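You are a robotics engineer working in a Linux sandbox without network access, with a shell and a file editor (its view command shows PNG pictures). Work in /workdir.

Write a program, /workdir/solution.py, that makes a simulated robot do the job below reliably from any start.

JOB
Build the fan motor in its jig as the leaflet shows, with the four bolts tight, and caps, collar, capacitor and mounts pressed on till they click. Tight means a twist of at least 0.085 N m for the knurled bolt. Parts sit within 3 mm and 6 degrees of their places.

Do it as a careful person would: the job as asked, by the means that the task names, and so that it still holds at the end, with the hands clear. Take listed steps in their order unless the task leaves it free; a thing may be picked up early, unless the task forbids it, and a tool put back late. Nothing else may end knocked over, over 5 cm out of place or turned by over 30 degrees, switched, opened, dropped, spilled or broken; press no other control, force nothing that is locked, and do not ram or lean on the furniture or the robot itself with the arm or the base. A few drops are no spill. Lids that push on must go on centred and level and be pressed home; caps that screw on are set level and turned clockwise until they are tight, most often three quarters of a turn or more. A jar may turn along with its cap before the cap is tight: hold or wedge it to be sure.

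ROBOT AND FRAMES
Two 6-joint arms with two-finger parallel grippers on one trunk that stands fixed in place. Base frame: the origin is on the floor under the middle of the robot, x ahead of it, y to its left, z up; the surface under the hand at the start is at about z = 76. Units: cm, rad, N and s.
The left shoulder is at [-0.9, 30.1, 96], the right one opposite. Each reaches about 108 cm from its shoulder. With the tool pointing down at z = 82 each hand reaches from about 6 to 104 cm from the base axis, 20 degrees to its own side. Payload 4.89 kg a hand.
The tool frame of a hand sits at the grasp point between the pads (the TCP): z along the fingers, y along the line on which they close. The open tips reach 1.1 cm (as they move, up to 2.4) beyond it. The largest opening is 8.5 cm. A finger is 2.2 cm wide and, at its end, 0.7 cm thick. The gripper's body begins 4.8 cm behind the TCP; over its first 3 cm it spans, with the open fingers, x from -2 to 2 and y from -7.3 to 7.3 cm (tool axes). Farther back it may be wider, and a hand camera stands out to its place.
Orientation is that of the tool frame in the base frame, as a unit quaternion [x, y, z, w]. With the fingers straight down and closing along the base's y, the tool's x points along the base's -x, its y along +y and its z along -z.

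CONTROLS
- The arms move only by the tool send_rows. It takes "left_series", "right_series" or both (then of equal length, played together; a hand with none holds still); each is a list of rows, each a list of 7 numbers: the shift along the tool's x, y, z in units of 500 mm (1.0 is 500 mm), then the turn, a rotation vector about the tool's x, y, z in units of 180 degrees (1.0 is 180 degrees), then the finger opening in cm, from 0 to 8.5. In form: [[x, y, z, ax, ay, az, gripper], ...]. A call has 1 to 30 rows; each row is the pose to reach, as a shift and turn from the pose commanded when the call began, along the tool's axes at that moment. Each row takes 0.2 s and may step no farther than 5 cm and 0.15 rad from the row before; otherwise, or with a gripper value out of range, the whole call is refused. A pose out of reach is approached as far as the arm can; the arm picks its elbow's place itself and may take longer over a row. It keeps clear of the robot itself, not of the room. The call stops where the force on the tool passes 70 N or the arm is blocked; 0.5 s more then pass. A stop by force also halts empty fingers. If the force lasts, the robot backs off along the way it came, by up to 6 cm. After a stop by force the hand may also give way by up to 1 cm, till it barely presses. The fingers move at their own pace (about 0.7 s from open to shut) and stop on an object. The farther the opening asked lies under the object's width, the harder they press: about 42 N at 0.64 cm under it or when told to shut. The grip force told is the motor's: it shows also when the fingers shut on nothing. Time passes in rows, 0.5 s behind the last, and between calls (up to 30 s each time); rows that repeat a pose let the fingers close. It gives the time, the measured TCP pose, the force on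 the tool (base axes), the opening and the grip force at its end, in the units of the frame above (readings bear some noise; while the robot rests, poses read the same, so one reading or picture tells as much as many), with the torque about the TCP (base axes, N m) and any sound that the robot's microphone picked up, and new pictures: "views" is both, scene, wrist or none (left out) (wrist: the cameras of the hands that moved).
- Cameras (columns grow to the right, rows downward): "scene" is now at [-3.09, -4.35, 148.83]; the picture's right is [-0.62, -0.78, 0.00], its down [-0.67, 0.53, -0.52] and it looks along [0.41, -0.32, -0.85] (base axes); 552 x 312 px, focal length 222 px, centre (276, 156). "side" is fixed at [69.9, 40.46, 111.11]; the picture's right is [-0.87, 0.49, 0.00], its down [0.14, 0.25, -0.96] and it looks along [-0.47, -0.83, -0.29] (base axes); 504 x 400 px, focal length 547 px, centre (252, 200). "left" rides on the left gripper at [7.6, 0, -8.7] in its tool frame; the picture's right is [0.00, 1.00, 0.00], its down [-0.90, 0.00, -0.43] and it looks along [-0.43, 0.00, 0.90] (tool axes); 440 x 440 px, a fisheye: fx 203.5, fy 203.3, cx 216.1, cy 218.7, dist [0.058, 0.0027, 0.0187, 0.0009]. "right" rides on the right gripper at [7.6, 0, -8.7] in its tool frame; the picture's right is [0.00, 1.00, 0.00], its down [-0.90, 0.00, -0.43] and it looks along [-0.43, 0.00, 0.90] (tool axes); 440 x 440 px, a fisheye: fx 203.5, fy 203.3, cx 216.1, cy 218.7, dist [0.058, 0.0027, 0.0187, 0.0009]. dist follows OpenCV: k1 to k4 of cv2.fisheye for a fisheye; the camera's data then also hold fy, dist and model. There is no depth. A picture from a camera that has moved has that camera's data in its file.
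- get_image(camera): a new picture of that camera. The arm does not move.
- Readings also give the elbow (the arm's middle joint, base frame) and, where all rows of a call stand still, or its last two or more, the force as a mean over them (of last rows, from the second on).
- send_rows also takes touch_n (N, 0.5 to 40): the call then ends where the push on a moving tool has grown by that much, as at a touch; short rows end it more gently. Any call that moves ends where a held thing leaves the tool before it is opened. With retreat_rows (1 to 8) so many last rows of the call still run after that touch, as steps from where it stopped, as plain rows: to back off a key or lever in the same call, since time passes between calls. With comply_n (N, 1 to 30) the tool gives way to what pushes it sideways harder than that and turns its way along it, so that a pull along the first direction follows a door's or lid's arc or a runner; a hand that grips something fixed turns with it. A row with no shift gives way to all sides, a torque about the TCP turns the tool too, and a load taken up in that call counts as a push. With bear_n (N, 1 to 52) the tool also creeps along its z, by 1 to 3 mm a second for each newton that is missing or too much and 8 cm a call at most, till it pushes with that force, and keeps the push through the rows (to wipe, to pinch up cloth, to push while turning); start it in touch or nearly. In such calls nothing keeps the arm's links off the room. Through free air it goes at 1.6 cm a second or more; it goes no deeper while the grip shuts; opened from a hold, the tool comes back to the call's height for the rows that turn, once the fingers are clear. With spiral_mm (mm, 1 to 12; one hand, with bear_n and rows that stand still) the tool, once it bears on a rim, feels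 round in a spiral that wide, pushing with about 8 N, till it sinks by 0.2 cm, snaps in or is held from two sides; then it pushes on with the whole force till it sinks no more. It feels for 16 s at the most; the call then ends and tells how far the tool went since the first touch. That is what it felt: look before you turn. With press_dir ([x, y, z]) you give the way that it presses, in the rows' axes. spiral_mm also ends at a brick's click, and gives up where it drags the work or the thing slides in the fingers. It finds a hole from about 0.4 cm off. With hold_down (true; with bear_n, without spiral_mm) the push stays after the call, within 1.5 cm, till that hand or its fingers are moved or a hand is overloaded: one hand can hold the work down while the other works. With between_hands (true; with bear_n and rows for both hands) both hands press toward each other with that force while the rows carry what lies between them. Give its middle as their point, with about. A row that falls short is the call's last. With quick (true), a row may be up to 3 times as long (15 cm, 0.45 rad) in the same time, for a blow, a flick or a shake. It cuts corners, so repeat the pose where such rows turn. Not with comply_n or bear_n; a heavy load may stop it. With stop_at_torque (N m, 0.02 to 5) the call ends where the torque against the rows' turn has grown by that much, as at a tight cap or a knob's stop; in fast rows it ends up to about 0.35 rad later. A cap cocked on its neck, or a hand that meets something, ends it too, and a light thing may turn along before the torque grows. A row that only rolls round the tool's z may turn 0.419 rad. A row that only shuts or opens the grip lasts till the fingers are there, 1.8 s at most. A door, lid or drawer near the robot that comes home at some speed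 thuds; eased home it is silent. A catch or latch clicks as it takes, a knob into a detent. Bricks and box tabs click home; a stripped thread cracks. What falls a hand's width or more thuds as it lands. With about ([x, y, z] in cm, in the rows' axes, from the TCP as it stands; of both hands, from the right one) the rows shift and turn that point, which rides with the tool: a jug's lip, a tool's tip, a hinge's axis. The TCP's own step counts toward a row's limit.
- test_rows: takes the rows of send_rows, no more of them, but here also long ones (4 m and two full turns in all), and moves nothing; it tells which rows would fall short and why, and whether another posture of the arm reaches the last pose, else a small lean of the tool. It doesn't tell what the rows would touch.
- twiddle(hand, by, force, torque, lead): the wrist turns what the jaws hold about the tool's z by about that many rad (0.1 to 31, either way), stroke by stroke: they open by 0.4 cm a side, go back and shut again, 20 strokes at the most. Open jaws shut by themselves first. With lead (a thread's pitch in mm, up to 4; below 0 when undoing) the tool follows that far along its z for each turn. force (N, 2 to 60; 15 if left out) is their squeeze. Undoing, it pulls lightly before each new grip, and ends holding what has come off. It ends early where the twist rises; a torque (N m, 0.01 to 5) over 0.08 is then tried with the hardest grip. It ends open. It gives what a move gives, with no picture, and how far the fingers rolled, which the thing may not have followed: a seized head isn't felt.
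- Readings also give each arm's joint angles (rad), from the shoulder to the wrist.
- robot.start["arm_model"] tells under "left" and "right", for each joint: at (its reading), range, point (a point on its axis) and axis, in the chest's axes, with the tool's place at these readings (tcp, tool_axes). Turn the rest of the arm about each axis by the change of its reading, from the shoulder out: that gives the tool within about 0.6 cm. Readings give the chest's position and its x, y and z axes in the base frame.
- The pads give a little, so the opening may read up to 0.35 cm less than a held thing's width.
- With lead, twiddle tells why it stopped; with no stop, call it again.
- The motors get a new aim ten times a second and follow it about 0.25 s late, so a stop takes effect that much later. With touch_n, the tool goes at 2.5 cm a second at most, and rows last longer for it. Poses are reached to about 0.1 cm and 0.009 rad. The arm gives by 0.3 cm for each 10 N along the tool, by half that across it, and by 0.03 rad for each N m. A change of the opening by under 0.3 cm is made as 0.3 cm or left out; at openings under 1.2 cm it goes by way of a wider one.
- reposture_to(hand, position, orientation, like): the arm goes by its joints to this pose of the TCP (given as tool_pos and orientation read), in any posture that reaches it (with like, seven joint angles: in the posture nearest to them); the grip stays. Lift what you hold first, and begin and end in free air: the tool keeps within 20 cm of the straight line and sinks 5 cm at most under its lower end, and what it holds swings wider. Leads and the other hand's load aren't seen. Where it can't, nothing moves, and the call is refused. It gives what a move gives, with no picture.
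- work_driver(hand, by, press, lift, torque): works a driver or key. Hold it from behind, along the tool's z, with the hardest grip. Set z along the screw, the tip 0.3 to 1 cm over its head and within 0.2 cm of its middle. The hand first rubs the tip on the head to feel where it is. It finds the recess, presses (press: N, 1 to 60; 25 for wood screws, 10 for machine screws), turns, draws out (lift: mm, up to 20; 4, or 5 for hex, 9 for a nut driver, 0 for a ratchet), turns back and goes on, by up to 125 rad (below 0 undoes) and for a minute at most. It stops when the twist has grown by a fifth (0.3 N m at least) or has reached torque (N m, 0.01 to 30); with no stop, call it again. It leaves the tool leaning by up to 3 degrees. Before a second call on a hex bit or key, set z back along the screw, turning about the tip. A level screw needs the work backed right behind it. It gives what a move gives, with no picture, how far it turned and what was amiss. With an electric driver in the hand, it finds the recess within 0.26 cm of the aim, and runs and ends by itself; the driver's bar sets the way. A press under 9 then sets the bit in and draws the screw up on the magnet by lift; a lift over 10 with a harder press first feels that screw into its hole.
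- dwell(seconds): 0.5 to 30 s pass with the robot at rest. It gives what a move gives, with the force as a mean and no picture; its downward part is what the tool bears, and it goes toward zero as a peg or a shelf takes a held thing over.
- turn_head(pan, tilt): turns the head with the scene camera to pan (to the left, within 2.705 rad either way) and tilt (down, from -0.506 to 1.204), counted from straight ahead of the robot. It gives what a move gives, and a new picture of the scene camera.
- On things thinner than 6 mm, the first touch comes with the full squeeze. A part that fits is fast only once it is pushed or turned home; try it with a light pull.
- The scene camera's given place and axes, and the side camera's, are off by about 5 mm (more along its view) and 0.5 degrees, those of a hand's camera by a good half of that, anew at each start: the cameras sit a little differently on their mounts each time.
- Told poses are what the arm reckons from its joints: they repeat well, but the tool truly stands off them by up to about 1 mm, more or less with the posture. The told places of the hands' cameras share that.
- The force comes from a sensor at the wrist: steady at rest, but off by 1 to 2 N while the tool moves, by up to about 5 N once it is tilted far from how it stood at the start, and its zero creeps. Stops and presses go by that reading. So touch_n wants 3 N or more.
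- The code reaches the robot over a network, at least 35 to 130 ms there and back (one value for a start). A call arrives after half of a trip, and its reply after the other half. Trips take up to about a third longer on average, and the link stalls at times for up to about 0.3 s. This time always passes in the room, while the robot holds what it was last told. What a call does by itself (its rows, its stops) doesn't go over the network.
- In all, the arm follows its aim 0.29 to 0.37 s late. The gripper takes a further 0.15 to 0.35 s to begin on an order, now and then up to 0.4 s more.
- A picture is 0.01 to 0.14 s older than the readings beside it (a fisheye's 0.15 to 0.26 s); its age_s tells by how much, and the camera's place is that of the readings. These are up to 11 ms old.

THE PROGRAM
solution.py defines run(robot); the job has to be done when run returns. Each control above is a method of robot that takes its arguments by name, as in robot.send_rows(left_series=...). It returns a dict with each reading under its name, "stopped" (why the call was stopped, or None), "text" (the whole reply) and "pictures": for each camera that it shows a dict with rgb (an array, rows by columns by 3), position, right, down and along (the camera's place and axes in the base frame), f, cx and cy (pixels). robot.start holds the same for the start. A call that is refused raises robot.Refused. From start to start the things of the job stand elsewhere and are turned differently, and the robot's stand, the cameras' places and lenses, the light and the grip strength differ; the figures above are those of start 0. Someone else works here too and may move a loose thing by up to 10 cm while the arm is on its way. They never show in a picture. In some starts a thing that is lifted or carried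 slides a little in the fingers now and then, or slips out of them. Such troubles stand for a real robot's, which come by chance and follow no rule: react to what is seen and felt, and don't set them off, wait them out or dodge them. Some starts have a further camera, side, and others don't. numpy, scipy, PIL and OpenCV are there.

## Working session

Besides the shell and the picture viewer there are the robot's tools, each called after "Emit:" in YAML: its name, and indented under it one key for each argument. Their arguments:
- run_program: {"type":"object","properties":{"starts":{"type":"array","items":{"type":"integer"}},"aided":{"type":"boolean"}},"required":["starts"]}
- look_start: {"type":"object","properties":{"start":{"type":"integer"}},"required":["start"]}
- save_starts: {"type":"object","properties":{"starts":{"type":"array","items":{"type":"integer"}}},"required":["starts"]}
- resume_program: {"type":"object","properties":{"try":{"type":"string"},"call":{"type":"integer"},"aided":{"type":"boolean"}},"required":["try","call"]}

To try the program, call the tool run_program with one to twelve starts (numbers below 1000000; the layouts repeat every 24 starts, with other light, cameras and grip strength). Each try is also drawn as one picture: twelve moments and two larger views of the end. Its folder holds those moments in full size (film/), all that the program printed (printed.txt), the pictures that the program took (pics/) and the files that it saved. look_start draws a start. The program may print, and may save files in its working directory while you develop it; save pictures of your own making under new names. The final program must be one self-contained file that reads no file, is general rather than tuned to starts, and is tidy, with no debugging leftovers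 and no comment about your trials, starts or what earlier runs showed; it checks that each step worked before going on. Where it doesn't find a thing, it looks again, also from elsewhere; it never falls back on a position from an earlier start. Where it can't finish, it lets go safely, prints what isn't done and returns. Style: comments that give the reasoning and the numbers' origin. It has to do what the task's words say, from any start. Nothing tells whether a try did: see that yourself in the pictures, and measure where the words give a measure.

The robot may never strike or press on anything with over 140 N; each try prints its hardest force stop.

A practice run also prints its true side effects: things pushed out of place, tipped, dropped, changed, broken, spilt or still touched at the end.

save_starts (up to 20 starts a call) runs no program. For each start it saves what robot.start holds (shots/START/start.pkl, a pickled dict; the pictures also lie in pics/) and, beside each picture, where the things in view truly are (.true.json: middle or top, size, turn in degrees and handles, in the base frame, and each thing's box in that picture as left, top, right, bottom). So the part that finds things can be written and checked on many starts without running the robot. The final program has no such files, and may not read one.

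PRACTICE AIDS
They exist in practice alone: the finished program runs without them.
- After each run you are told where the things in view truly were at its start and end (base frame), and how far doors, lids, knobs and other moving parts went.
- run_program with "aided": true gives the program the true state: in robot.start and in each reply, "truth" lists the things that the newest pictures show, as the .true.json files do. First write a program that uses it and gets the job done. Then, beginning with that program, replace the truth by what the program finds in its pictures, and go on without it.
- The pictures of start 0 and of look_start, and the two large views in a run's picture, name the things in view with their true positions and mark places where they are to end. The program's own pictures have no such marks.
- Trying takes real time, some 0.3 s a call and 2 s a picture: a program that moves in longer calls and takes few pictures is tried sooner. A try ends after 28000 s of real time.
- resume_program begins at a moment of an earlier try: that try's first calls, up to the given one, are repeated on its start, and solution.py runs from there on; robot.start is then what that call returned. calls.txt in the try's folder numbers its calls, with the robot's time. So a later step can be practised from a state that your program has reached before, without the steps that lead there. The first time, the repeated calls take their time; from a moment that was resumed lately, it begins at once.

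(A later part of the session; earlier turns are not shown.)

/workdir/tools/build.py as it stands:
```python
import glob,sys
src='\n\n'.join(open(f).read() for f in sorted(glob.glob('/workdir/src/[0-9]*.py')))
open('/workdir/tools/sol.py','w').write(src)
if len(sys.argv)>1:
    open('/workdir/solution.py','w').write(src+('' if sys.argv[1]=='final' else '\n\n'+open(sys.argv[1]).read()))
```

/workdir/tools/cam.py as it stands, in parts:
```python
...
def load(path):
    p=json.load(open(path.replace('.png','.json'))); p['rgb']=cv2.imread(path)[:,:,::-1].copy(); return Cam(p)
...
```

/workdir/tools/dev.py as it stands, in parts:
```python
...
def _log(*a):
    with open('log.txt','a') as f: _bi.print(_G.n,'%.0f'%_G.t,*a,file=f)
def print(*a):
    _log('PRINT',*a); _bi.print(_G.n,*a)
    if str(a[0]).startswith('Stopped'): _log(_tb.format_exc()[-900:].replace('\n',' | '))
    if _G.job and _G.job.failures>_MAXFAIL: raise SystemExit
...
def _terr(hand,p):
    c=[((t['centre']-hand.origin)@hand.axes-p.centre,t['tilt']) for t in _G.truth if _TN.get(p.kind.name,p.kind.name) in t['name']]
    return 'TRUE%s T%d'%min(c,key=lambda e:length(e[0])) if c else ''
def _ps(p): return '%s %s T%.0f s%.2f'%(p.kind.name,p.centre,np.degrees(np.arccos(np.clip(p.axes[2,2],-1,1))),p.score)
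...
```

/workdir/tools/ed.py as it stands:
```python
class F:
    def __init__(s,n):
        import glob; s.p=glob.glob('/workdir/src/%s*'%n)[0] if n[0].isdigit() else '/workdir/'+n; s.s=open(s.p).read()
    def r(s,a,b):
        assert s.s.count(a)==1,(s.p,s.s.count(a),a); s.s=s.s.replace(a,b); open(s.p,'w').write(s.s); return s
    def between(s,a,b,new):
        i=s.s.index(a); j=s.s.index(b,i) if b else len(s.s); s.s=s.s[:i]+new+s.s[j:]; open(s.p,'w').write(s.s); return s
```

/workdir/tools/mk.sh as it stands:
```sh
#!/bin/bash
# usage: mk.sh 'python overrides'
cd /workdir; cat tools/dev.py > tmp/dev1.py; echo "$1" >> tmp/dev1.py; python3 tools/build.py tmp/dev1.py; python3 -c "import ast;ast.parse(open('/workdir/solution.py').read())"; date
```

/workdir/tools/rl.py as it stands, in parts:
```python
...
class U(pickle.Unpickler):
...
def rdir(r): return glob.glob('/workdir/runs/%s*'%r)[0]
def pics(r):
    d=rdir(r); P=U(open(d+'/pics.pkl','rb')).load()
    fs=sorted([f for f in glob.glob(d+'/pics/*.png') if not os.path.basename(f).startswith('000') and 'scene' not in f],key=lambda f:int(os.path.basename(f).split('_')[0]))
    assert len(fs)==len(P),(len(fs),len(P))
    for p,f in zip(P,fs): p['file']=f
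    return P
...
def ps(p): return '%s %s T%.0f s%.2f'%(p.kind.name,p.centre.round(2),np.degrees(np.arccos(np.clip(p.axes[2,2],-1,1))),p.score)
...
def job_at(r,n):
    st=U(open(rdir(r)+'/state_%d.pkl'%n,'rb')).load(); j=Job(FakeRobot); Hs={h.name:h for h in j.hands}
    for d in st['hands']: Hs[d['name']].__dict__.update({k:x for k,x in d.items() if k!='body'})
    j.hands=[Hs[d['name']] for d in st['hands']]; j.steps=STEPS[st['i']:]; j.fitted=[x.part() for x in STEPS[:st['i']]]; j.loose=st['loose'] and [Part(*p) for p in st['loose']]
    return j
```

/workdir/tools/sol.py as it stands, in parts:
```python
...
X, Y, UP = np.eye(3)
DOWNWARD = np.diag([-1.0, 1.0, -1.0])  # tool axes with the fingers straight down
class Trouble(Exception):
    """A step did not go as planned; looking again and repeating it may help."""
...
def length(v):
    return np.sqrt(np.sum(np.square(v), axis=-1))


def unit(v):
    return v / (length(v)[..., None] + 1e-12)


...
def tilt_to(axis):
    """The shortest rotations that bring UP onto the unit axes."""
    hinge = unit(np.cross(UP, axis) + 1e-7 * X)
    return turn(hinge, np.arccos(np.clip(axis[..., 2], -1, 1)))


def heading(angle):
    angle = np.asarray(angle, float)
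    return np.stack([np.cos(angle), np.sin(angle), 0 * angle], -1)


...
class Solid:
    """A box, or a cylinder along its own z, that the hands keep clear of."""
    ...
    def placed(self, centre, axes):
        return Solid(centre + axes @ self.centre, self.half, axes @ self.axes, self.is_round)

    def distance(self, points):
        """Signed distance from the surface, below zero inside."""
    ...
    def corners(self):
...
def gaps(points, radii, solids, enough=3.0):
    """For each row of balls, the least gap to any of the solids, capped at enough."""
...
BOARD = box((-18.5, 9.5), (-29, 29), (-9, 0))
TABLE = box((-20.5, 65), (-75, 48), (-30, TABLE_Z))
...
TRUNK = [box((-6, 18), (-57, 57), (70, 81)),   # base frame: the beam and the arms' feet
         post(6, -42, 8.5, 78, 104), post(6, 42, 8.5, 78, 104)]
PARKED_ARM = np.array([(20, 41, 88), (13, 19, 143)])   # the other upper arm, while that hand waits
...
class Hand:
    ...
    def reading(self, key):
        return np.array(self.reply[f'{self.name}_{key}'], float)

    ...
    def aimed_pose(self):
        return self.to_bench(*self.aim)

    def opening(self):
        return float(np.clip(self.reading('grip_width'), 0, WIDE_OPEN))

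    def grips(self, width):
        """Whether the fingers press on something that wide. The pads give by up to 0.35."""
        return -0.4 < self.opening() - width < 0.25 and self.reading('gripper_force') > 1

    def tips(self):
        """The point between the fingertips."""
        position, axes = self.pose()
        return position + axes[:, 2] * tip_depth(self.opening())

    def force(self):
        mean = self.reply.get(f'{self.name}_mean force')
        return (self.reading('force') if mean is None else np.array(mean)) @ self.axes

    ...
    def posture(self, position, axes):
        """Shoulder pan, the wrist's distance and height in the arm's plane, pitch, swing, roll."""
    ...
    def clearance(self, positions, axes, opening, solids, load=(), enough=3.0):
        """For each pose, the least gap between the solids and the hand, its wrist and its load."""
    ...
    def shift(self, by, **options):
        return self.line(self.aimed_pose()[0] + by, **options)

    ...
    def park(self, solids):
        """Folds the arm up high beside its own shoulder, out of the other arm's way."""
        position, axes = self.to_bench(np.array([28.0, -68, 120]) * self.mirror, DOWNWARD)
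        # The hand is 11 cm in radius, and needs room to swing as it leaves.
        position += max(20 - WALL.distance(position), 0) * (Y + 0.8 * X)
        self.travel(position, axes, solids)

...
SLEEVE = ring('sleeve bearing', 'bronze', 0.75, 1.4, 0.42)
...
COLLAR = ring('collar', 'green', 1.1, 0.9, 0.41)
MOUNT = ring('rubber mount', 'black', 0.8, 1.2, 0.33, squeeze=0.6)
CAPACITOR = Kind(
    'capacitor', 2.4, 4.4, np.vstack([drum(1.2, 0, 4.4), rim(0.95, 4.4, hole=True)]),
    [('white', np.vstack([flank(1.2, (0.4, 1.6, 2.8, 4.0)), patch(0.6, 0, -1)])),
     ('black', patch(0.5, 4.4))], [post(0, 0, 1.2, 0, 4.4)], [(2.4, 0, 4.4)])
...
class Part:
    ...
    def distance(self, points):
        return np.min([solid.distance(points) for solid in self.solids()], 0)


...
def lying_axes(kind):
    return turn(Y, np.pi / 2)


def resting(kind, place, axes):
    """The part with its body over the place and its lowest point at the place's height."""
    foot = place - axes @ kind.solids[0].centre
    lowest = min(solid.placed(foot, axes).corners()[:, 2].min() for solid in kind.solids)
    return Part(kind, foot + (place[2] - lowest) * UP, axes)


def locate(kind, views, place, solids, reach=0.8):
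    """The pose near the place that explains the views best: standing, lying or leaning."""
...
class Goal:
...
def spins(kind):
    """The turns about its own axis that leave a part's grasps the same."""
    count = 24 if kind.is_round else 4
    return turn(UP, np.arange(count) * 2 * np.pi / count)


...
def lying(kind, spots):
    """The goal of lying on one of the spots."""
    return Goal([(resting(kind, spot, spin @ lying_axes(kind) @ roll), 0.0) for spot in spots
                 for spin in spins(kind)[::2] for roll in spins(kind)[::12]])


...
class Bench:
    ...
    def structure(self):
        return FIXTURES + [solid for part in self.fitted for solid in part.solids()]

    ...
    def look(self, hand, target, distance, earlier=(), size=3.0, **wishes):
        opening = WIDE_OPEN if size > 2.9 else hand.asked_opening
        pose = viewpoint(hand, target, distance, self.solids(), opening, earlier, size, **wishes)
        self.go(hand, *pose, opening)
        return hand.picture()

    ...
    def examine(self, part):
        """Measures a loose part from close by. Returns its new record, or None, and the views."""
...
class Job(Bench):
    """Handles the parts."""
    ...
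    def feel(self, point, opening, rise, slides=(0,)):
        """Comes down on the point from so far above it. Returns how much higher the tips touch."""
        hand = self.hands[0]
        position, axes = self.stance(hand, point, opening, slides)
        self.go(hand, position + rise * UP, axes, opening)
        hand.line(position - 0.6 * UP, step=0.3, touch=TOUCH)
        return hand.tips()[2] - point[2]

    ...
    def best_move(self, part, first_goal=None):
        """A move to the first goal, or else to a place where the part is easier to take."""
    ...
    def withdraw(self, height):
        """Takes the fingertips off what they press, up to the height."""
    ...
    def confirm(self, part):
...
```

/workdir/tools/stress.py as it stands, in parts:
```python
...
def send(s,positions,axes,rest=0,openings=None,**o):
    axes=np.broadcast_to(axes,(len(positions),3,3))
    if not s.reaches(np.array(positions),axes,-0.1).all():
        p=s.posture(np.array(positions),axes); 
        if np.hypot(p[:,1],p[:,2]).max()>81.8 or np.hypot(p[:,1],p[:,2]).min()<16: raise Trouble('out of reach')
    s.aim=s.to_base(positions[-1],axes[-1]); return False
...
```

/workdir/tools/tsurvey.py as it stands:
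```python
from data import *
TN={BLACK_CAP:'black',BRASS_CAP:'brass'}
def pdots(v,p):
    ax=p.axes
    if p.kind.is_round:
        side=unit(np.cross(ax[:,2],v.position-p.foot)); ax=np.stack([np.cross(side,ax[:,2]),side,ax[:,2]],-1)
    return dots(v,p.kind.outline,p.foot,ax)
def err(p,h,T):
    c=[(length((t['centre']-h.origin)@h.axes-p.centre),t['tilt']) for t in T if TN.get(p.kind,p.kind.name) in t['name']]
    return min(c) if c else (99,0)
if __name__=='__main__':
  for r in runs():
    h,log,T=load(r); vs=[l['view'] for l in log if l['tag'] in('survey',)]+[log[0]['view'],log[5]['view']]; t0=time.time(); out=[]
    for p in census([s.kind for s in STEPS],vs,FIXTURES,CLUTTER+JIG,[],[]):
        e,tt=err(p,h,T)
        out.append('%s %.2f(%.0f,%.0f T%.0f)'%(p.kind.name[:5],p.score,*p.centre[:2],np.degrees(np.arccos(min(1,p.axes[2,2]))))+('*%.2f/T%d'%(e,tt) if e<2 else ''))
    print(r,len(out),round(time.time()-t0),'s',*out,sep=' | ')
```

```bash
cd /workdir && tools/S 8 "035_start*" "bear|touch True tips|PRINT|push 45" 420 | sed 's/  */ /g; s/^[0-9]* [0-9]* //; s/0\.\([0-9]\)/.\1/g' | grep -v "tips \[.* 9\.[56]"; tools/C 035_start130 568 625 200 | grep -v STOCK
```

```text
== 035_start120
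exam sleeve bearing [-17.45 26.15 .7 ] T0 s1.23 TRUE[-.03 -.08 -.01] T0
touch True tips [ .02 -.02 13.87] [-0. .3 .4] .0
push 45 .08,-.01,.52/0,0,22/.00 .11,-.04,.10/-0,0,30/.00 .13,-.01,.10/-1,-0,43/.00 .07,.01,.08/-0,-0,47/.00
touch True tips [-.01 -.01 13.06] [-0. .2 .5] 1.09
push 45 .15,-.03,3.22/-1,0,25/.87 .13,-.04,3.16/-1,0,39/.95 .10,-.06,2.71/-0,1,36/.92 .00,.01,2.16/1,-0,29/.92 -.02,.00,1.62/-0,1,31/.92 .00,.02,1.30/-0,0,35/.92 .00,.03,.87/-0,1,35/.92 .00,.03,.38/0,0,33/.92 .03,.01,-.03/-2,1,34/.92
== 035_start121
== 035_start122
exam sleeve bearing [-3.3 14.21 .7 ] T0 s1.15 TRUE[.01 0. .07] T0
touch True tips [ .07 -.02 14.08] [ 0. -.57 .5 ] .0
push 45 -.04,-.06,.81/-0,-0,19/.00 .01,-.08,.43/-0,-0,26/.00 .01,-.03,.06/-0,-0,31/.00 .02,-.08,.06/-1,0,40/.00 .04,-.07,.05/-1,-0,45/.00 .01,-.06,.05/-0,-0,47/.00
touch True tips [-.06 -.06 13.09] [ .21 -1.06 .7 ] 1.08
push 45 .09,-.12,3.36/0,-1,20/1.15 .13,-.14,3.29/1,-1,33/1.21 .05,-.12,3.25/2,-1,40/1.21 .01,-.09,2.86/2,-2,38/1.21 -.02,.02,2.16/2,-2,32/1.80 -.01,-.02,2.27/-0,-1,43/.99 -.03,-.02,2.25/0,-1,45/.99 .00,-.02,2.13/-0,-0,46/.99
touch True tips [ .02 -.05 11.75] [ .07 -.21 1.4 ] 1.08
PRINT Trying again: the sleeve bearing is loose or too high (2.15 cm).
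touch True tips [ .15 -.03 11.77] [ .71 -.42 1.3 ] 1.08
push 45 .03,-.08,2.09/0,-0,21/1.12 .08,-.06,1.62/-0,0,26/.96 .03,.01,.94/0,0,26/.96 .05,-.03,.39/0,1,26/.96 .03,.01,-.03/-0,-0,29/.99
== 035_start124
exam sleeve bearing [-17.81 -6.84 .7 ] T0 s1.17 TRUE[ .02 -.02 .03] T0
== 035_start125
exam sleeve bearing [-19.32 16.65 -.5 ] T0 s.87 TRUE[.02 .02 .06] T0
touch True tips [-.01 .04 13.87] [ .57 -.14 1.4 ] .0
push 45 .02,-.12,.64/1,1,20/.00 .04,-.08,.07/0,1,24/.00 .04,-.11,.06/0,1,37/.00 .01,-.06,.06/0,0,42/.00 .05,-.06,.05/-1,0,46/.00
touch True tips [ 0. -.08 13.08] [ .64 -.5 1.4 ] 1.08
push 45 .06,-.17,3.35/1,-0,21/.81 .06,-.15,3.29/0,0,34/.84 .03,-.15,3.27/1,0,41/.89 .05,-.11,3.25/0,-0,45/.89 .05,-.06,3.19/1,-1,48/.89
touch True tips [ .03 -.09 12.85] [ .57 -.14 1.5 ] 1.08
PRINT Trying again: the sleeve bearing is loose or too high (3.25 cm).
touch True tips [ .06 -.1 12.79] [ 1.06 -.36 1.8 ] 1.16
push 45 .17,-.18,3.16/1,0,22/1.19 .01,-.06,2.59/1,-0,26/.84 .03,-.08,1.82/1,-0,22/.81 -.00,-.02,1.18/1,-0,22/.81 -.01,-.00,.41/1,-0,23/.81 -.03,-.01,-.06/-1,2,29/.81
== 035_start128
exam sleeve bearing [-14.92 -1.66 .7 ] T0 s1.08 TRUE[ .05 -.05 .09] T0
touch True tips [-.03 -.05 13.67] [-.14 0. 1.5 ] .0
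push 45 .08,.02,.40/-1,0,16/.00 .06,.01,.07/-1,1,25/.00 .13,-.03,.07/-2,2,35/.00 .13,-.01,.06/-2,1,42/.00 .02,-.02,.07/-0,1,47/.00
touch True tips [ .12 .02 13.08] [-.07 1.2 1. ] 1.08
push 45 .05,.07,3.17/-1,1,16/1.11 .00,-.03,2.36/0,1,17/1.11 .05,-.01,1.46/-1,1,16/1.11 -.03,-.02,.56/0,1,17/1.11 .04,.03,-.03/0,2,21/.84
== 035_start129
exam sleeve bearing [-19.35 21.57 -.45] T90 s.84 TRUE[ .04 .06 -.03] T90
exam sleeve bearing [-.29 14.9 .7 ] T0 s1.11 TRUE[.07 .09 .02] T0
== 035_start130
exam sleeve bearing [-13.35 -9.08 .7 ] T0 s1.15 TRUE[-.03 .02 .05] T0
touch True tips [ .07 0. 14.08] [-1.13 .42 1.5 ] .0
push 45 .03,-.04,.87/-1,1,18/.00 .03,-.08,.42/-1,1,25/.00 .02,-.02,.09/-0,1,31/.00 .01,-.03,.08/-1,1,40/.00 .03,-.06,.08/-1,2,45/.00 .01,-.04,.07/-1,1,48/.00
touch True tips [ 0. -.08 13.07] [.21 .5 1.4 ] 1.08
push 45 .10,-.09,3.39/-0,1,21/1.16 .09,-.04,3.19/1,2,31/1.60 .05,-.11,3.22/0,2,40/.91 .04,-.06,3.20/-0,1,44/.97 .03,-.07,3.19/0,1,46/.97
touch True tips [ .02 -.03 12.85] [-.07 .35 1.1 ] 1.04
PRINT Trying again: the sleeve bearing is loose or too high (3.25 cm).
touch True tips [-.01 -.04 12.83] [-.28 .42 1. ] 1.04
push 45 .04,.01,3.17/-0,1,22/1.08 .11,-.08,3.04/-0,1,32/1.12 -.06,-.05,2.20/-1,0,25/2.28 -.07,-.04,1.54/0,-0,25/1.01 .01,-.04,.89/-1,1,24/1.01 .01,.00,.36/-1,0,26/1.01 .02,-.04,-.05/-1,1,31/1.01
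== 035_start133
exam sleeve bearing [-2.47 22.87 .7 ] T0 s1.11 TRUE[ 0. -0. .05] T0
== 035_start134
exam sleeve bearing [-15.19 -9.1 .7 ] T0 s1.19 TRUE[-.04 0. .04] T0
== 035_start135
exam sleeve bearing [-18.24 26.27 .7 ] T0 s1.15 TRUE[ .04 -.03 .1 ] T0
touch True tips [ .02 -.02 14.07] [-.35 -.07 1.6 ] .0
push 45 .01,-.07,.84/-0,1,21/.00 .04,-.04,.47/-0,0,28/.00 .03,-.04,.10/-0,0,32/.00 .03,-.06,.09/-1,1,41/.00 .02,-.06,.09/-0,0,46/.00
touch True tips [-.02 -.05 13.08] [-.49 .5 1.4 ] 1.12
push 45 .03,-.14,3.40/-1,1,23/1.25 .10,-.09,2.92/-1,0,28/1.20 .03,-.03,2.36/-1,0,28/1.20 .01,-.06,1.72/-0,-0,28/1.20 -.02,-.00,1.22/-0,0,28/1.20 .01,-.05,.66/-0,1,29/1.20 .03,-.03,.12/-0,0,28/1.20 -.00,.02,-.13/-0,1,34/1.25
== 035_start140
exam sleeve bearing [-3.11 25.57 .7 ] T0 s1.11 TRUE[ .04 .06 -.09] T0
touch True tips [ .03 -.01 14.06] [.42 .14 1.8 ] .0
push 45 .02,-.05,.88/0,0,18/.00 .06,-.06,.59/-0,0,27/.00 .01,.01,.08/0,0,29/.00 .00,-.04,.06/0,1,38/.00 .01,-.06,.06/-0,1,43/.00 .04,-.08,.06/-0,2,47/.00
touch True tips [ .04 -.08 13.05] [ .78 -.21 1.9 ] 1.08
push 45 .06,-.15,3.36/1,0,20/1.15 .05,-.06,3.27/1,-0,31/.96 .06,-.08,2.76/1,-0,32/.96 -.03,-.00,2.34/1,-0,32/.96 .03,-.04,1.87/0,-0,32/.96 -.02,-.05,1.42/1,0,34/.96 -.01,-.02,1.11/0,0,34/.96 -.03,-.05,.78/0,0,36/.96 -.01,-.00,.41/-1,-0,36/.96 -.04,.00,-.03/1,-0,35/.96
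572 w 1.99 35.2 miss [0.02 0. 0.03]
574 inhand TRUE[-0.08 -0. 0.08] T0 w 1.99
575 touch True foot [ 0.03 -0.04 12.8 ] [ 0.78 -0.5 -0.5 ] 2.17
576 bear (10, 0) [ 0.06 -0.04 10.08] [ 0.21 -0.24 1.91] 2.2
578 touch False foot [ 0.08 -0.05 9.95] [-1.84 0.42 11.2 ] 2.2
584 touch True tips [-0.04 -0.03 10.9 ] [-0.29 0.56 1.7 ] 1.23
585 send_rows {'bear_n': 20, 'comply_n': 1} heard: snap
585 bear (20,) [-0.04 -0.04 10.77] [-1.05 1.49 16.57] 1.23
587 STEP 16 capacitor real 4359 cpu 52
588 send_rows {} stops so far: 1, the hardest at 70 N stopped in row 11 (left hand): the force on the tool passed its limit at 70 N (the readings are from after the stop)
588 PRINT Trying again: stopped in row 11 (left hand): the force on the tool passed its limit at 70 N (the readings are from after the stop)
595 exam capacitor [-6.59 2.71 1.2 ] T90 s1.19 
595 pick left c4.2 L30/60 op1.0 held [3.03 0. 1.13] to [-14.8 25. 0. ] T0
601 w 2.36 30.0 miss [ 0.04 0. -0.01]
603 inhand w 2.36
604 touch True foot [-14.83 24.95 0.05] [0.56 1.56 0.7 ] 2.36
613 exam capacitor [-14.86 25. 2.2 ] T0 s0.99 
613 pick left c0.1 L0/0 op1.0 held [0. 0. 1.55] to [5.8 0. 2. ] T0
619 w 2.39 29.6 miss [-0.03 0. 0.02]
621 inhand w 2.39
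622 touch True foot [ 5.85 -0.01 2.93] [-0.21 0.64 0.7 ] 2.39
623 bear (10, 0) [ 5.89 -0.04 4.17] [-0.42 1.05 7.04] 2.39
625 touch True foot [ 5.84 -0.05 2.62] [-1.06 0.91 -0.1 ] 2.39
```

```bash
cd /workdir && sed -n '586,592p' runs/035_start130/calls.txt | cut -c1-400; cat > tmp/t2.py <<'EOF'
from rl import *
j=job_at('035_start130',587)
P=U(open(rdir('035_start130')+'/pics.pkl','rb')).load()
h=j.hands[0]; print(h.aimed_pose(),h.asked_opening,h.posture(*h.aimed_pose()))
print([ps(p) for p in j.loose])
for p in P:
    if 587<p['n']<597:
        d=p['data']; print(p['n'],(d['position']-h.origin)@h.axes,np.array(d['along'])@h.axes,p['opening'],[(t['name'],((t['centre']-h.origin)@h.axes).round(1)) for t in p['truth'] if 'capac' in t['name'] or 'mount' in t['name']])
EOF
./py tmp/t2.py; grep STOCK runs/035_start130/log.txt | tail -2
```

```text
586 1353.0 s send_rows
587 1354.3 s send_rows
588 1357.1 s send_rows
589 1358.4 s send_rows
590 1360.7 s send_rows
591 1360.8 s get_image
592 1366.0 s send_rows
(array([-0.038, -0.076, 16.68 ]), array([[-0.258,  0.966,  0.003],
       [ 0.966,  0.258,  0.001],
       [ 0.   ,  0.003, -1.   ]])) 1.2 [ 0.224 68.45  22.02  -0.001 -0.003  0.304]
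['capacitor [-6.64  2.59  1.2 ] T90 s1.23', 'rubber mount [-4.05 10.54  0.6 ] T0 s1.28', 'rubber mount [-18.42   3.82   0.6 ] T0 s1.22']
591 [-11.319   8.951  15.36 ] [ 0.375 -0.432 -0.82 ] 8.5 []
593 [-4.624  2.523 17.37 ] [-0.209 -0.047 -0.977] 8.5 []
595 [-1.958  9.089 15.39 ] [-0.372 -0.432 -0.821] 8.5 []
17 41 STOCK 19 / 19 stato(8,13 T0 1.17) | front(6,-19 T0 1.04) | rotor(4,26 T0 0.97) | capac(-7,3 T90 1.19) | black(-11,2 T0 1.28) | brass(-6,-3 T0 1.29) | bolt(-8,-26 T0 1.06) | bolt(-4,-25 T0 0.95) | bolt(1,-26 T0 1.03) | bolt(5,-26 T0 0.95) | felt (-9,12 T0 1.31) | felt (-9,19 T0 1.33) | colla(-16,-23 T0 1.32) | rubbe(-4,11 T0 1.28) | rubbe(-18,4 T0 1.19) | sleev(-14,-4 T0 1.16) | sleev(-13,-9 T0 1.13) | nylon(-18,30 T0 1.16) | fibre(-12,5 T0 1.28)
170 334 STOCK 14 / 14 front(6,-19 T0 1.00) | capac(-7,3 T90 1.23) | brass(-6,-3 T0 1.28) | bolt(-8,-26 T0 1.17) | bolt(-4,-26 T0 1.00) | bolt(1,-26 T0 1.10) | bolt(5,-26 T0 1.26) | felt (-9,18 T0 1.31) | colla(-16,-23 T0 1.35) | rubbe(-4,11 T0 1.28) | rubbe(-18,4 T0 1.22) | sleev(-13,-9 T0 1.14) | nylon(-13,34 T0 1.19) | fibre(-12,5 T0 1.28)
```

```bash
cd /workdir && cat > tmp/e.py <<'EOF'
import sys; sys.path.insert(0,'tools')
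from ed import F
f=F('20')
f.r('''        start, end = PARKED_ARM * self.mirror
        self.body = TRUNK + [Solid((start + end) / 2, (13, 13, length(end - start) / 2),
                                   tilt_to(unit(end - start)), is_round=True)]
''','')
f.r('''        """Whether the fingers press on something that wide. The pads give by up to 0.35."""
        return -0.4 < self.opening() - width < 0.25 and self.reading('gripper_force') > 1
''','''        """Whether the fingers press on something that wide. Pads and felt give by up to 0.5."""
        return (max(width - 0.5, 0.15) < self.opening() < width + 0.25
                and self.reading('gripper_force') > 1)
''')
f.r('''    def clearance(self, positions, axes, opening, solids, load=(), enough=3.0):
        """For each pose, the least gap between the solids and the hand, its wrist and its load."""
        solids = solids + [s.placed(-self.origin @ self.axes, self.axes.T) for s in self.body]
''','''    def clearance(self, positions, axes, opening, solids, load=(), enough=3.0, berth=13):
        """For each pose, the least gap between the solids and the hand, its wrist and its load.

        The other arm (radius 6) counts as a solid too, with the berth for its radius."""
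        start, end = PARKED_ARM * self.mirror
        body = TRUNK + [Solid((start + end) / 2, (berth, berth, length(end - start) / 2),
                              tilt_to(unit(end - start)), is_round=True)]
        solids = solids + [solid.placed(-self.origin @ self.axes, self.axes.T) for solid in body]
''')
f.between('''                gap = self.clearance(way, way_axes, opening, solids, load, wanted)''','''                if np.all(gap > np.minimum''','''                gap = self.clearance(way, way_axes, opening, solids, load, wanted, berth=8)
                # Right over its ends a route cannot be freer than the ends themselves.
                needed = [at_end + np.maximum(0.3 * np.maximum(length(way - end) - 5, 0),
                                              np.minimum(length((way - end)[:, :2]), 0.8 - at_end))
                          for end, at_end in ((way[0], gap[0]), (way[-1], max(gap[-1], 0)))]
''')
F('50').r('''            if len(chosen):
                free = hand.clearance(positions[chosen], axes[chosen], opening, solids) > 1.5
                if free.any():
                    return positions[chosen[free][0]], axes[chosen[free][0]]
''','''            # The fingers open only once they are there.
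            for width in np.unique(np.linspace(min(hand.asked_opening, opening), opening, 3)):
                if len(chosen):
                    chosen = chosen[hand.clearance(positions[chosen], axes[chosen], width, solids) > 1.5]
            if len(chosen):
                return positions[chosen[0]], axes[chosen[0]]
''')
F('45').r("squeeze=0.35)","squeeze=0.55)").r("[(1.36, 4.6, 6.1)],\n    also_shows=('white',))","[(1.36, 4.6, 6.1), (0.4, 0, 4.2)],\n    also_shows=('white',))")
F('60').between('def lying(kind, spots):','def free_spots','''def lying(hand, kind, spots):
    """The goal of lying on one of the spots, best so that the hand can lean over its top end."""
    parts = [resting(kind, spot, spin @ lying_axes(kind) @ roll) for spot in spots
             for spin in spins(kind)[::2] for roll in spins(kind)[::12]]
    leaning = tilt_to(unit(UP + [part.axes[:, 2] for part in parts])) @ DOWNWARD
    stretch = length(hand.posture(np.array([part.body for part in parts]), leaning)[:, 1:3])
    return Goal(list(zip(parts, 0.2 * np.maximum(np.abs(stretch - STRETCH_EASY) - 10, 0))))


''').r("np.abs(stretch - 54)","np.abs(stretch - STRETCH_EASY)")
F('20').r("ROLL_MAX = 2.95","STRETCH_EASY = 54     # leaves room to lean both ways\nROLL_MAX = 2.95")
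f=F('80')
f.r("[lying(kind, spots)]","[lying(self.hands[0], kind, spots)]")
f.r("if hand.opening() < 0.15 or not hand.grips(hand.opening()):","if not hand.grips(hand.opening()):")
f.between("        neighbours = sorted(","        if not move:\n            raise","""        near = {other: other.distance(part.centre) - other.kind.height for other in self.loose
                if other is not part}
        for neighbour in sorted(near, key=near.get):
            if not move and near[neighbour] < 5:   # it may be what hems the part in
                part, views = self.confirm(neighbour)
                move = self.best_move(part)
""")
F('tools/stress.py').r("    j.unparked=[]; j.loose=[s.part()","    j.unparked=[]; home(j); j.loose=[s.part()").r("def make(l,rng):","""def home(j):
    for h in j.hands:
        h.held=None; h.travel=lambda p,a,s:h.send([p],a); h.park(0); del h.travel
def make(l,rng):""").r("for h in j.hands: h.held=None; h.aim=(np.array([28.,-68,120])*h.mirror,DOWNWARD)","home(j)")
EOF
python3 tmp/e.py && python3 tools/build.py; (timeout 570 ./py tools/stress.py plain 'range(24)' > tmp/s1.txt 2>&1 &) ; timeout 570 ./py tools/stress.py drop '[1,3,6,9,10,13,14,15,16,17,18,19,20,21,22,23]' > tmp/s2.txt 2>&1; cat tmp/s1.txt tmp/s2.txt | sed 's/  */ /g' | grep -v '^[0-9]* | [0-9]*s$'; wc -l tmp/s?.txt
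```

```text
9 | 35s | BLOCKED black cap@[-3.9 6. 0.5] T0 y0
13 | 28s | NONE rubber mount@[ -6. -27.3 0.6] T0 y0
14 | 54s | NONE rubber mount@[-2.4 5.5 0.6] T0 y0
17 | 39s | BLOCKED sleeve bearing@[ 0.3 21.5 0.7] T0 y0
3 | 79s | NONE sleeve bearing@[2.8 5.6 0.7] T0 y0
14 | 50s | BLOCKED sleeve bearing@[-5.7 2.3 0.8] T90 y89
 22 tmp/s1.txt
  7 tmp/s2.txt
 29 total
```

```bash
cd /workdir && cat > tmp/e.py <<'EOF'
import sys; sys.path.insert(0,'tools')
from ed import F
f=F('80')
f.r('''    # Pressing and screwing
''','''    def drag_out(self, part):
        """Draws a part out of a corner, with the shut fingertips pressed lightly on its top."""
        hand, ways = self.hands[0], heading(np.arange(16) * np.pi / 8)
        solids = [solid for solid in self.solids(but=part) if solid not in (BOARD, TABLE)]
        way = ways[np.argmax(sum(gaps(part.body + reach * ways[:, None], 0.0, solids)
                                 for reach in (0.5, 1.5, 3)))]
        top = np.append(part.body[:2], part.solids()[0].corners()[:, 2].max())
        if abs(self.feel(top + 0.5 * way, 0, 3)) < 0.4:
            hand.shift(-0.15 * UP)
            hand.shift(3 * way, step=0.3, touch=15)
        self.withdraw(top[2] + 3)
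        self.loose = None

    # Pressing and screwing
''')
f.r('''        if not move:
            raise Trouble(f'the fingers cannot get at the {seat.kind.name}')
''','''        if not move:
            self.drag_out(wanted)
            raise Trouble(f'the fingers cannot get at the {seat.kind.name}')
''')
f.r("        near = {other","        wanted = part\n        near = {other")
EOF
python3 tmp/e.py; cat > tmp/x1.py <<'EOF'
_RESUME=('035_start121',51,10)
def _exp(s,seat):
    h=s.hands[0]; keep=s.loose
    _log([_ps(p) for p in keep])
    for k in (MOUNT,COLLAR,SLEEVE,CAPACITOR):
        p=min([p for p in keep if p.kind is k],key=lambda p:length(p.centre)); s.loose=keep
        p,_=s.examine(p); s.drag_out(p); s.loose=keep
        _log('END',h.tips(),h.force())
        v=s.look(h,p.centre,18); keep.remove(p)
        q=max([locate(k,[v],p.body+(h.tips()-p.body)*0+d*w,s.structure(),1.5) for d,w in [(0,X)]+[(2.5,w) for w in heading(np.arange(6)*np.pi/3)]],key=lambda q:q.score); keep.append(q)
        _log('NOW',_ps(q),_terr(h,q))
    raise SystemExit
Job.do_step=_exp
EOF
tools/mk.sh "$(cat tmp/x1.py)"
```

```text
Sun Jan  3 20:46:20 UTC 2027
```

Emit:
resume_program:
  try: "035_start121"
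  call: 51
  aided: true

```text
start 121: the program ran to its end; ended at 253 s after 53 calls; force stops 0; side effects: none; picture: runs/036_start121/film.png
truly, at the start (base frame, cm): sleeve bearing middle [57.3, 4.9, 77.9], turned 46.0 degrees; felt ring middle [50.6, 7.4, 78.3], turned -45.0 degrees; stator middle [41.8, 30.3, 77.7], turned 85.0 degrees; rotor middle [53.0, 29.7, 83.5], turned -75.0 degrees; nylon spacer middle [42.1, 10.7, 77.7], turned 140.0 degrees; fibre washer middle [53.0, 0.0, 78.1], turned -45.0 degrees; front bracket middle [85.5, -1.8, 78.1], turned -99.0 degrees; sleeve bearing middle [45.0, -0.6, 77.9], turned 78.0 degrees; felt ring middle [46.3, 11.7, 78.3], turned -45.0 degrees; black bearing cap middle [56.4, -9.5, 77.7], turned 131.0 degrees; knurled bolt middle [77.6, -19.3, 80.3], turned -45.0 degrees; knurled bolt middle [80.8, -16.1, 80.3], turned -45.0 degrees; knurled bolt middle [84.0, -12.9, 80.3], turned -45.0 degrees; knurled bolt middle [87.2, -9.7, 80.3], turned -45.0 degrees; brass bearing cap middle [61.1, -17.9, 77.5], turned -52.0 degrees; shaft collar middle [76.0, -9.0, 77.6], turned -177.0 degrees
truly, at the end (base frame, cm): sleeve bearing middle [54.6, 5.0, 77.9], turned 46.0 degrees; felt ring middle [50.6, 7.4, 78.3], turned -45.0 degrees; stator middle [41.8, 30.3, 77.7], turned 85.0 degrees; rotor middle [53.0, 29.7, 83.5], turned -75.0 degrees; nylon spacer middle [42.1, 10.7, 77.7], turned 140.0 degrees; fibre washer middle [53.0, 0.0, 78.1], turned -45.0 degrees; front bracket middle [85.5, -1.8, 78.1], turned -99.0 degrees; sleeve bearing middle [45.0, -0.6, 77.9], turned 78.0 degrees; felt ring middle [46.3, 11.7, 78.3], turned -45.0 degrees; black bearing cap middle [56.4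, -9.5, 77.7], turned 131.0 degrees; knurled bolt middle [77.6, -19.3, 80.3], turned -45.0 degrees; knurled bolt middle [80.8, -16.1, 80.3], turned -45.0 degrees; knurled bolt middle [84.0, -12.9, 80.3], turned -45.0 degrees; knurled bolt middle [87.2, -9.7, 80.3], turned -45.0 degrees; brass bearing cap middle [61.1, -17.9, 77.5], turned -51.0 degrees; shaft collar middle [76.8, -8.2, 77.6], turned -177.0 degrees
```

```bash
cd /workdir; tools/C 036_start121 51 400 200 | head -40
```

```text
52 ['stator [ 1.45 34.87 0.5 ] T0 s1.11', 'rotor [ 9.02 26.53 6.35] T0 s0.94', 'capacitor [-11.39 26.53 1.2 ] T90 s1.20', 'black cap [-16.42 -3.6 0.53] T0 s1.27', 'brass cap [-18.92 -12.9
57 exam rubber mount [-6.81 2.3 0.6 ] T0 s1.34 
59 touch True tips [-7.27 2.11 1.25] [0.21 0.21 0. ] 0.0
61 touch False tips [-10. 0.91 1.05] [ 0.64 0.21 -0.2 ] 0.0
62 END [-10.08 0.93 4.25] [ 0.64 -0.63 0.1 ]
65 NOW rubber mount [-7.98 1.72 0.6 ] T0 s1.38 
69 exam collar [ -2.03 -17.11 0.45] T0 s1.39 TRUE[-0.01 0.01 -0.06] T0
71 touch True tips [ -1.52 -17.11 0.88] [ 0.71 -0.14 1.6 ] 0.0
73 touch False tips [ 1.45 -17.04 0.67] [ 0.78 -0.35 -0.3 ] 0.0
74 END [ 1.43 -17.05 3.97] [ 0.07 -0.78 -1. ]
77 NOW collar [ -0.9 -17.13 0.45] T0 s1.39 TRUE[-0.01 0.04 -0.06] T0
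81 exam sleeve bearing [-5.49 5.97 0.7 ] T0 s1.14 TRUE[-0.02 -0.03 -0.01] T0
83 touch True tips [-5.83 6.33 1.38] [ 0.07 -0.07 1.4 ] 0.0
85 touch False tips [-7.9 8.39 1.38] [ 1.35 -2.33 3.9 ] 0.0
86 END [-8.04 8.42 4.19] [ 0.49 0.5 -0.2 ]
89 NOW sleeve bearing [-7.32 7.89 0.7 ] T0 s1.19 TRUE[-0.03 0.03 -0.01] T0
96 exam capacitor [-11.67 26.5 1.2 ] T90 s1.25 
98 touch True tips [-11.11 26.52 2.29] [ 0.22 -1.2 0.7 ] 0.0
100 touch False tips [-8.14 26.51 2.21] [ 0.57 -0.14 -0.7 ] 0.0
101 END [-8.18 26.52 5.34] [ 0.07 0.07 -0.9 ]
104 NOW capacitor [-10.8 26.51 1.2 ] T90 s1.33 
104 END real 288 cpu 8
```

```bash
cd /workdir && sed -i 's/self.feel(top + 0.5 \* way, 0, 3)/self.feel(top + 0.3 * way, 0, 3)/' src/80_job.py && tools/mk.sh "_MAXFAIL=6"
```

```text
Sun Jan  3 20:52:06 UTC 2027
```

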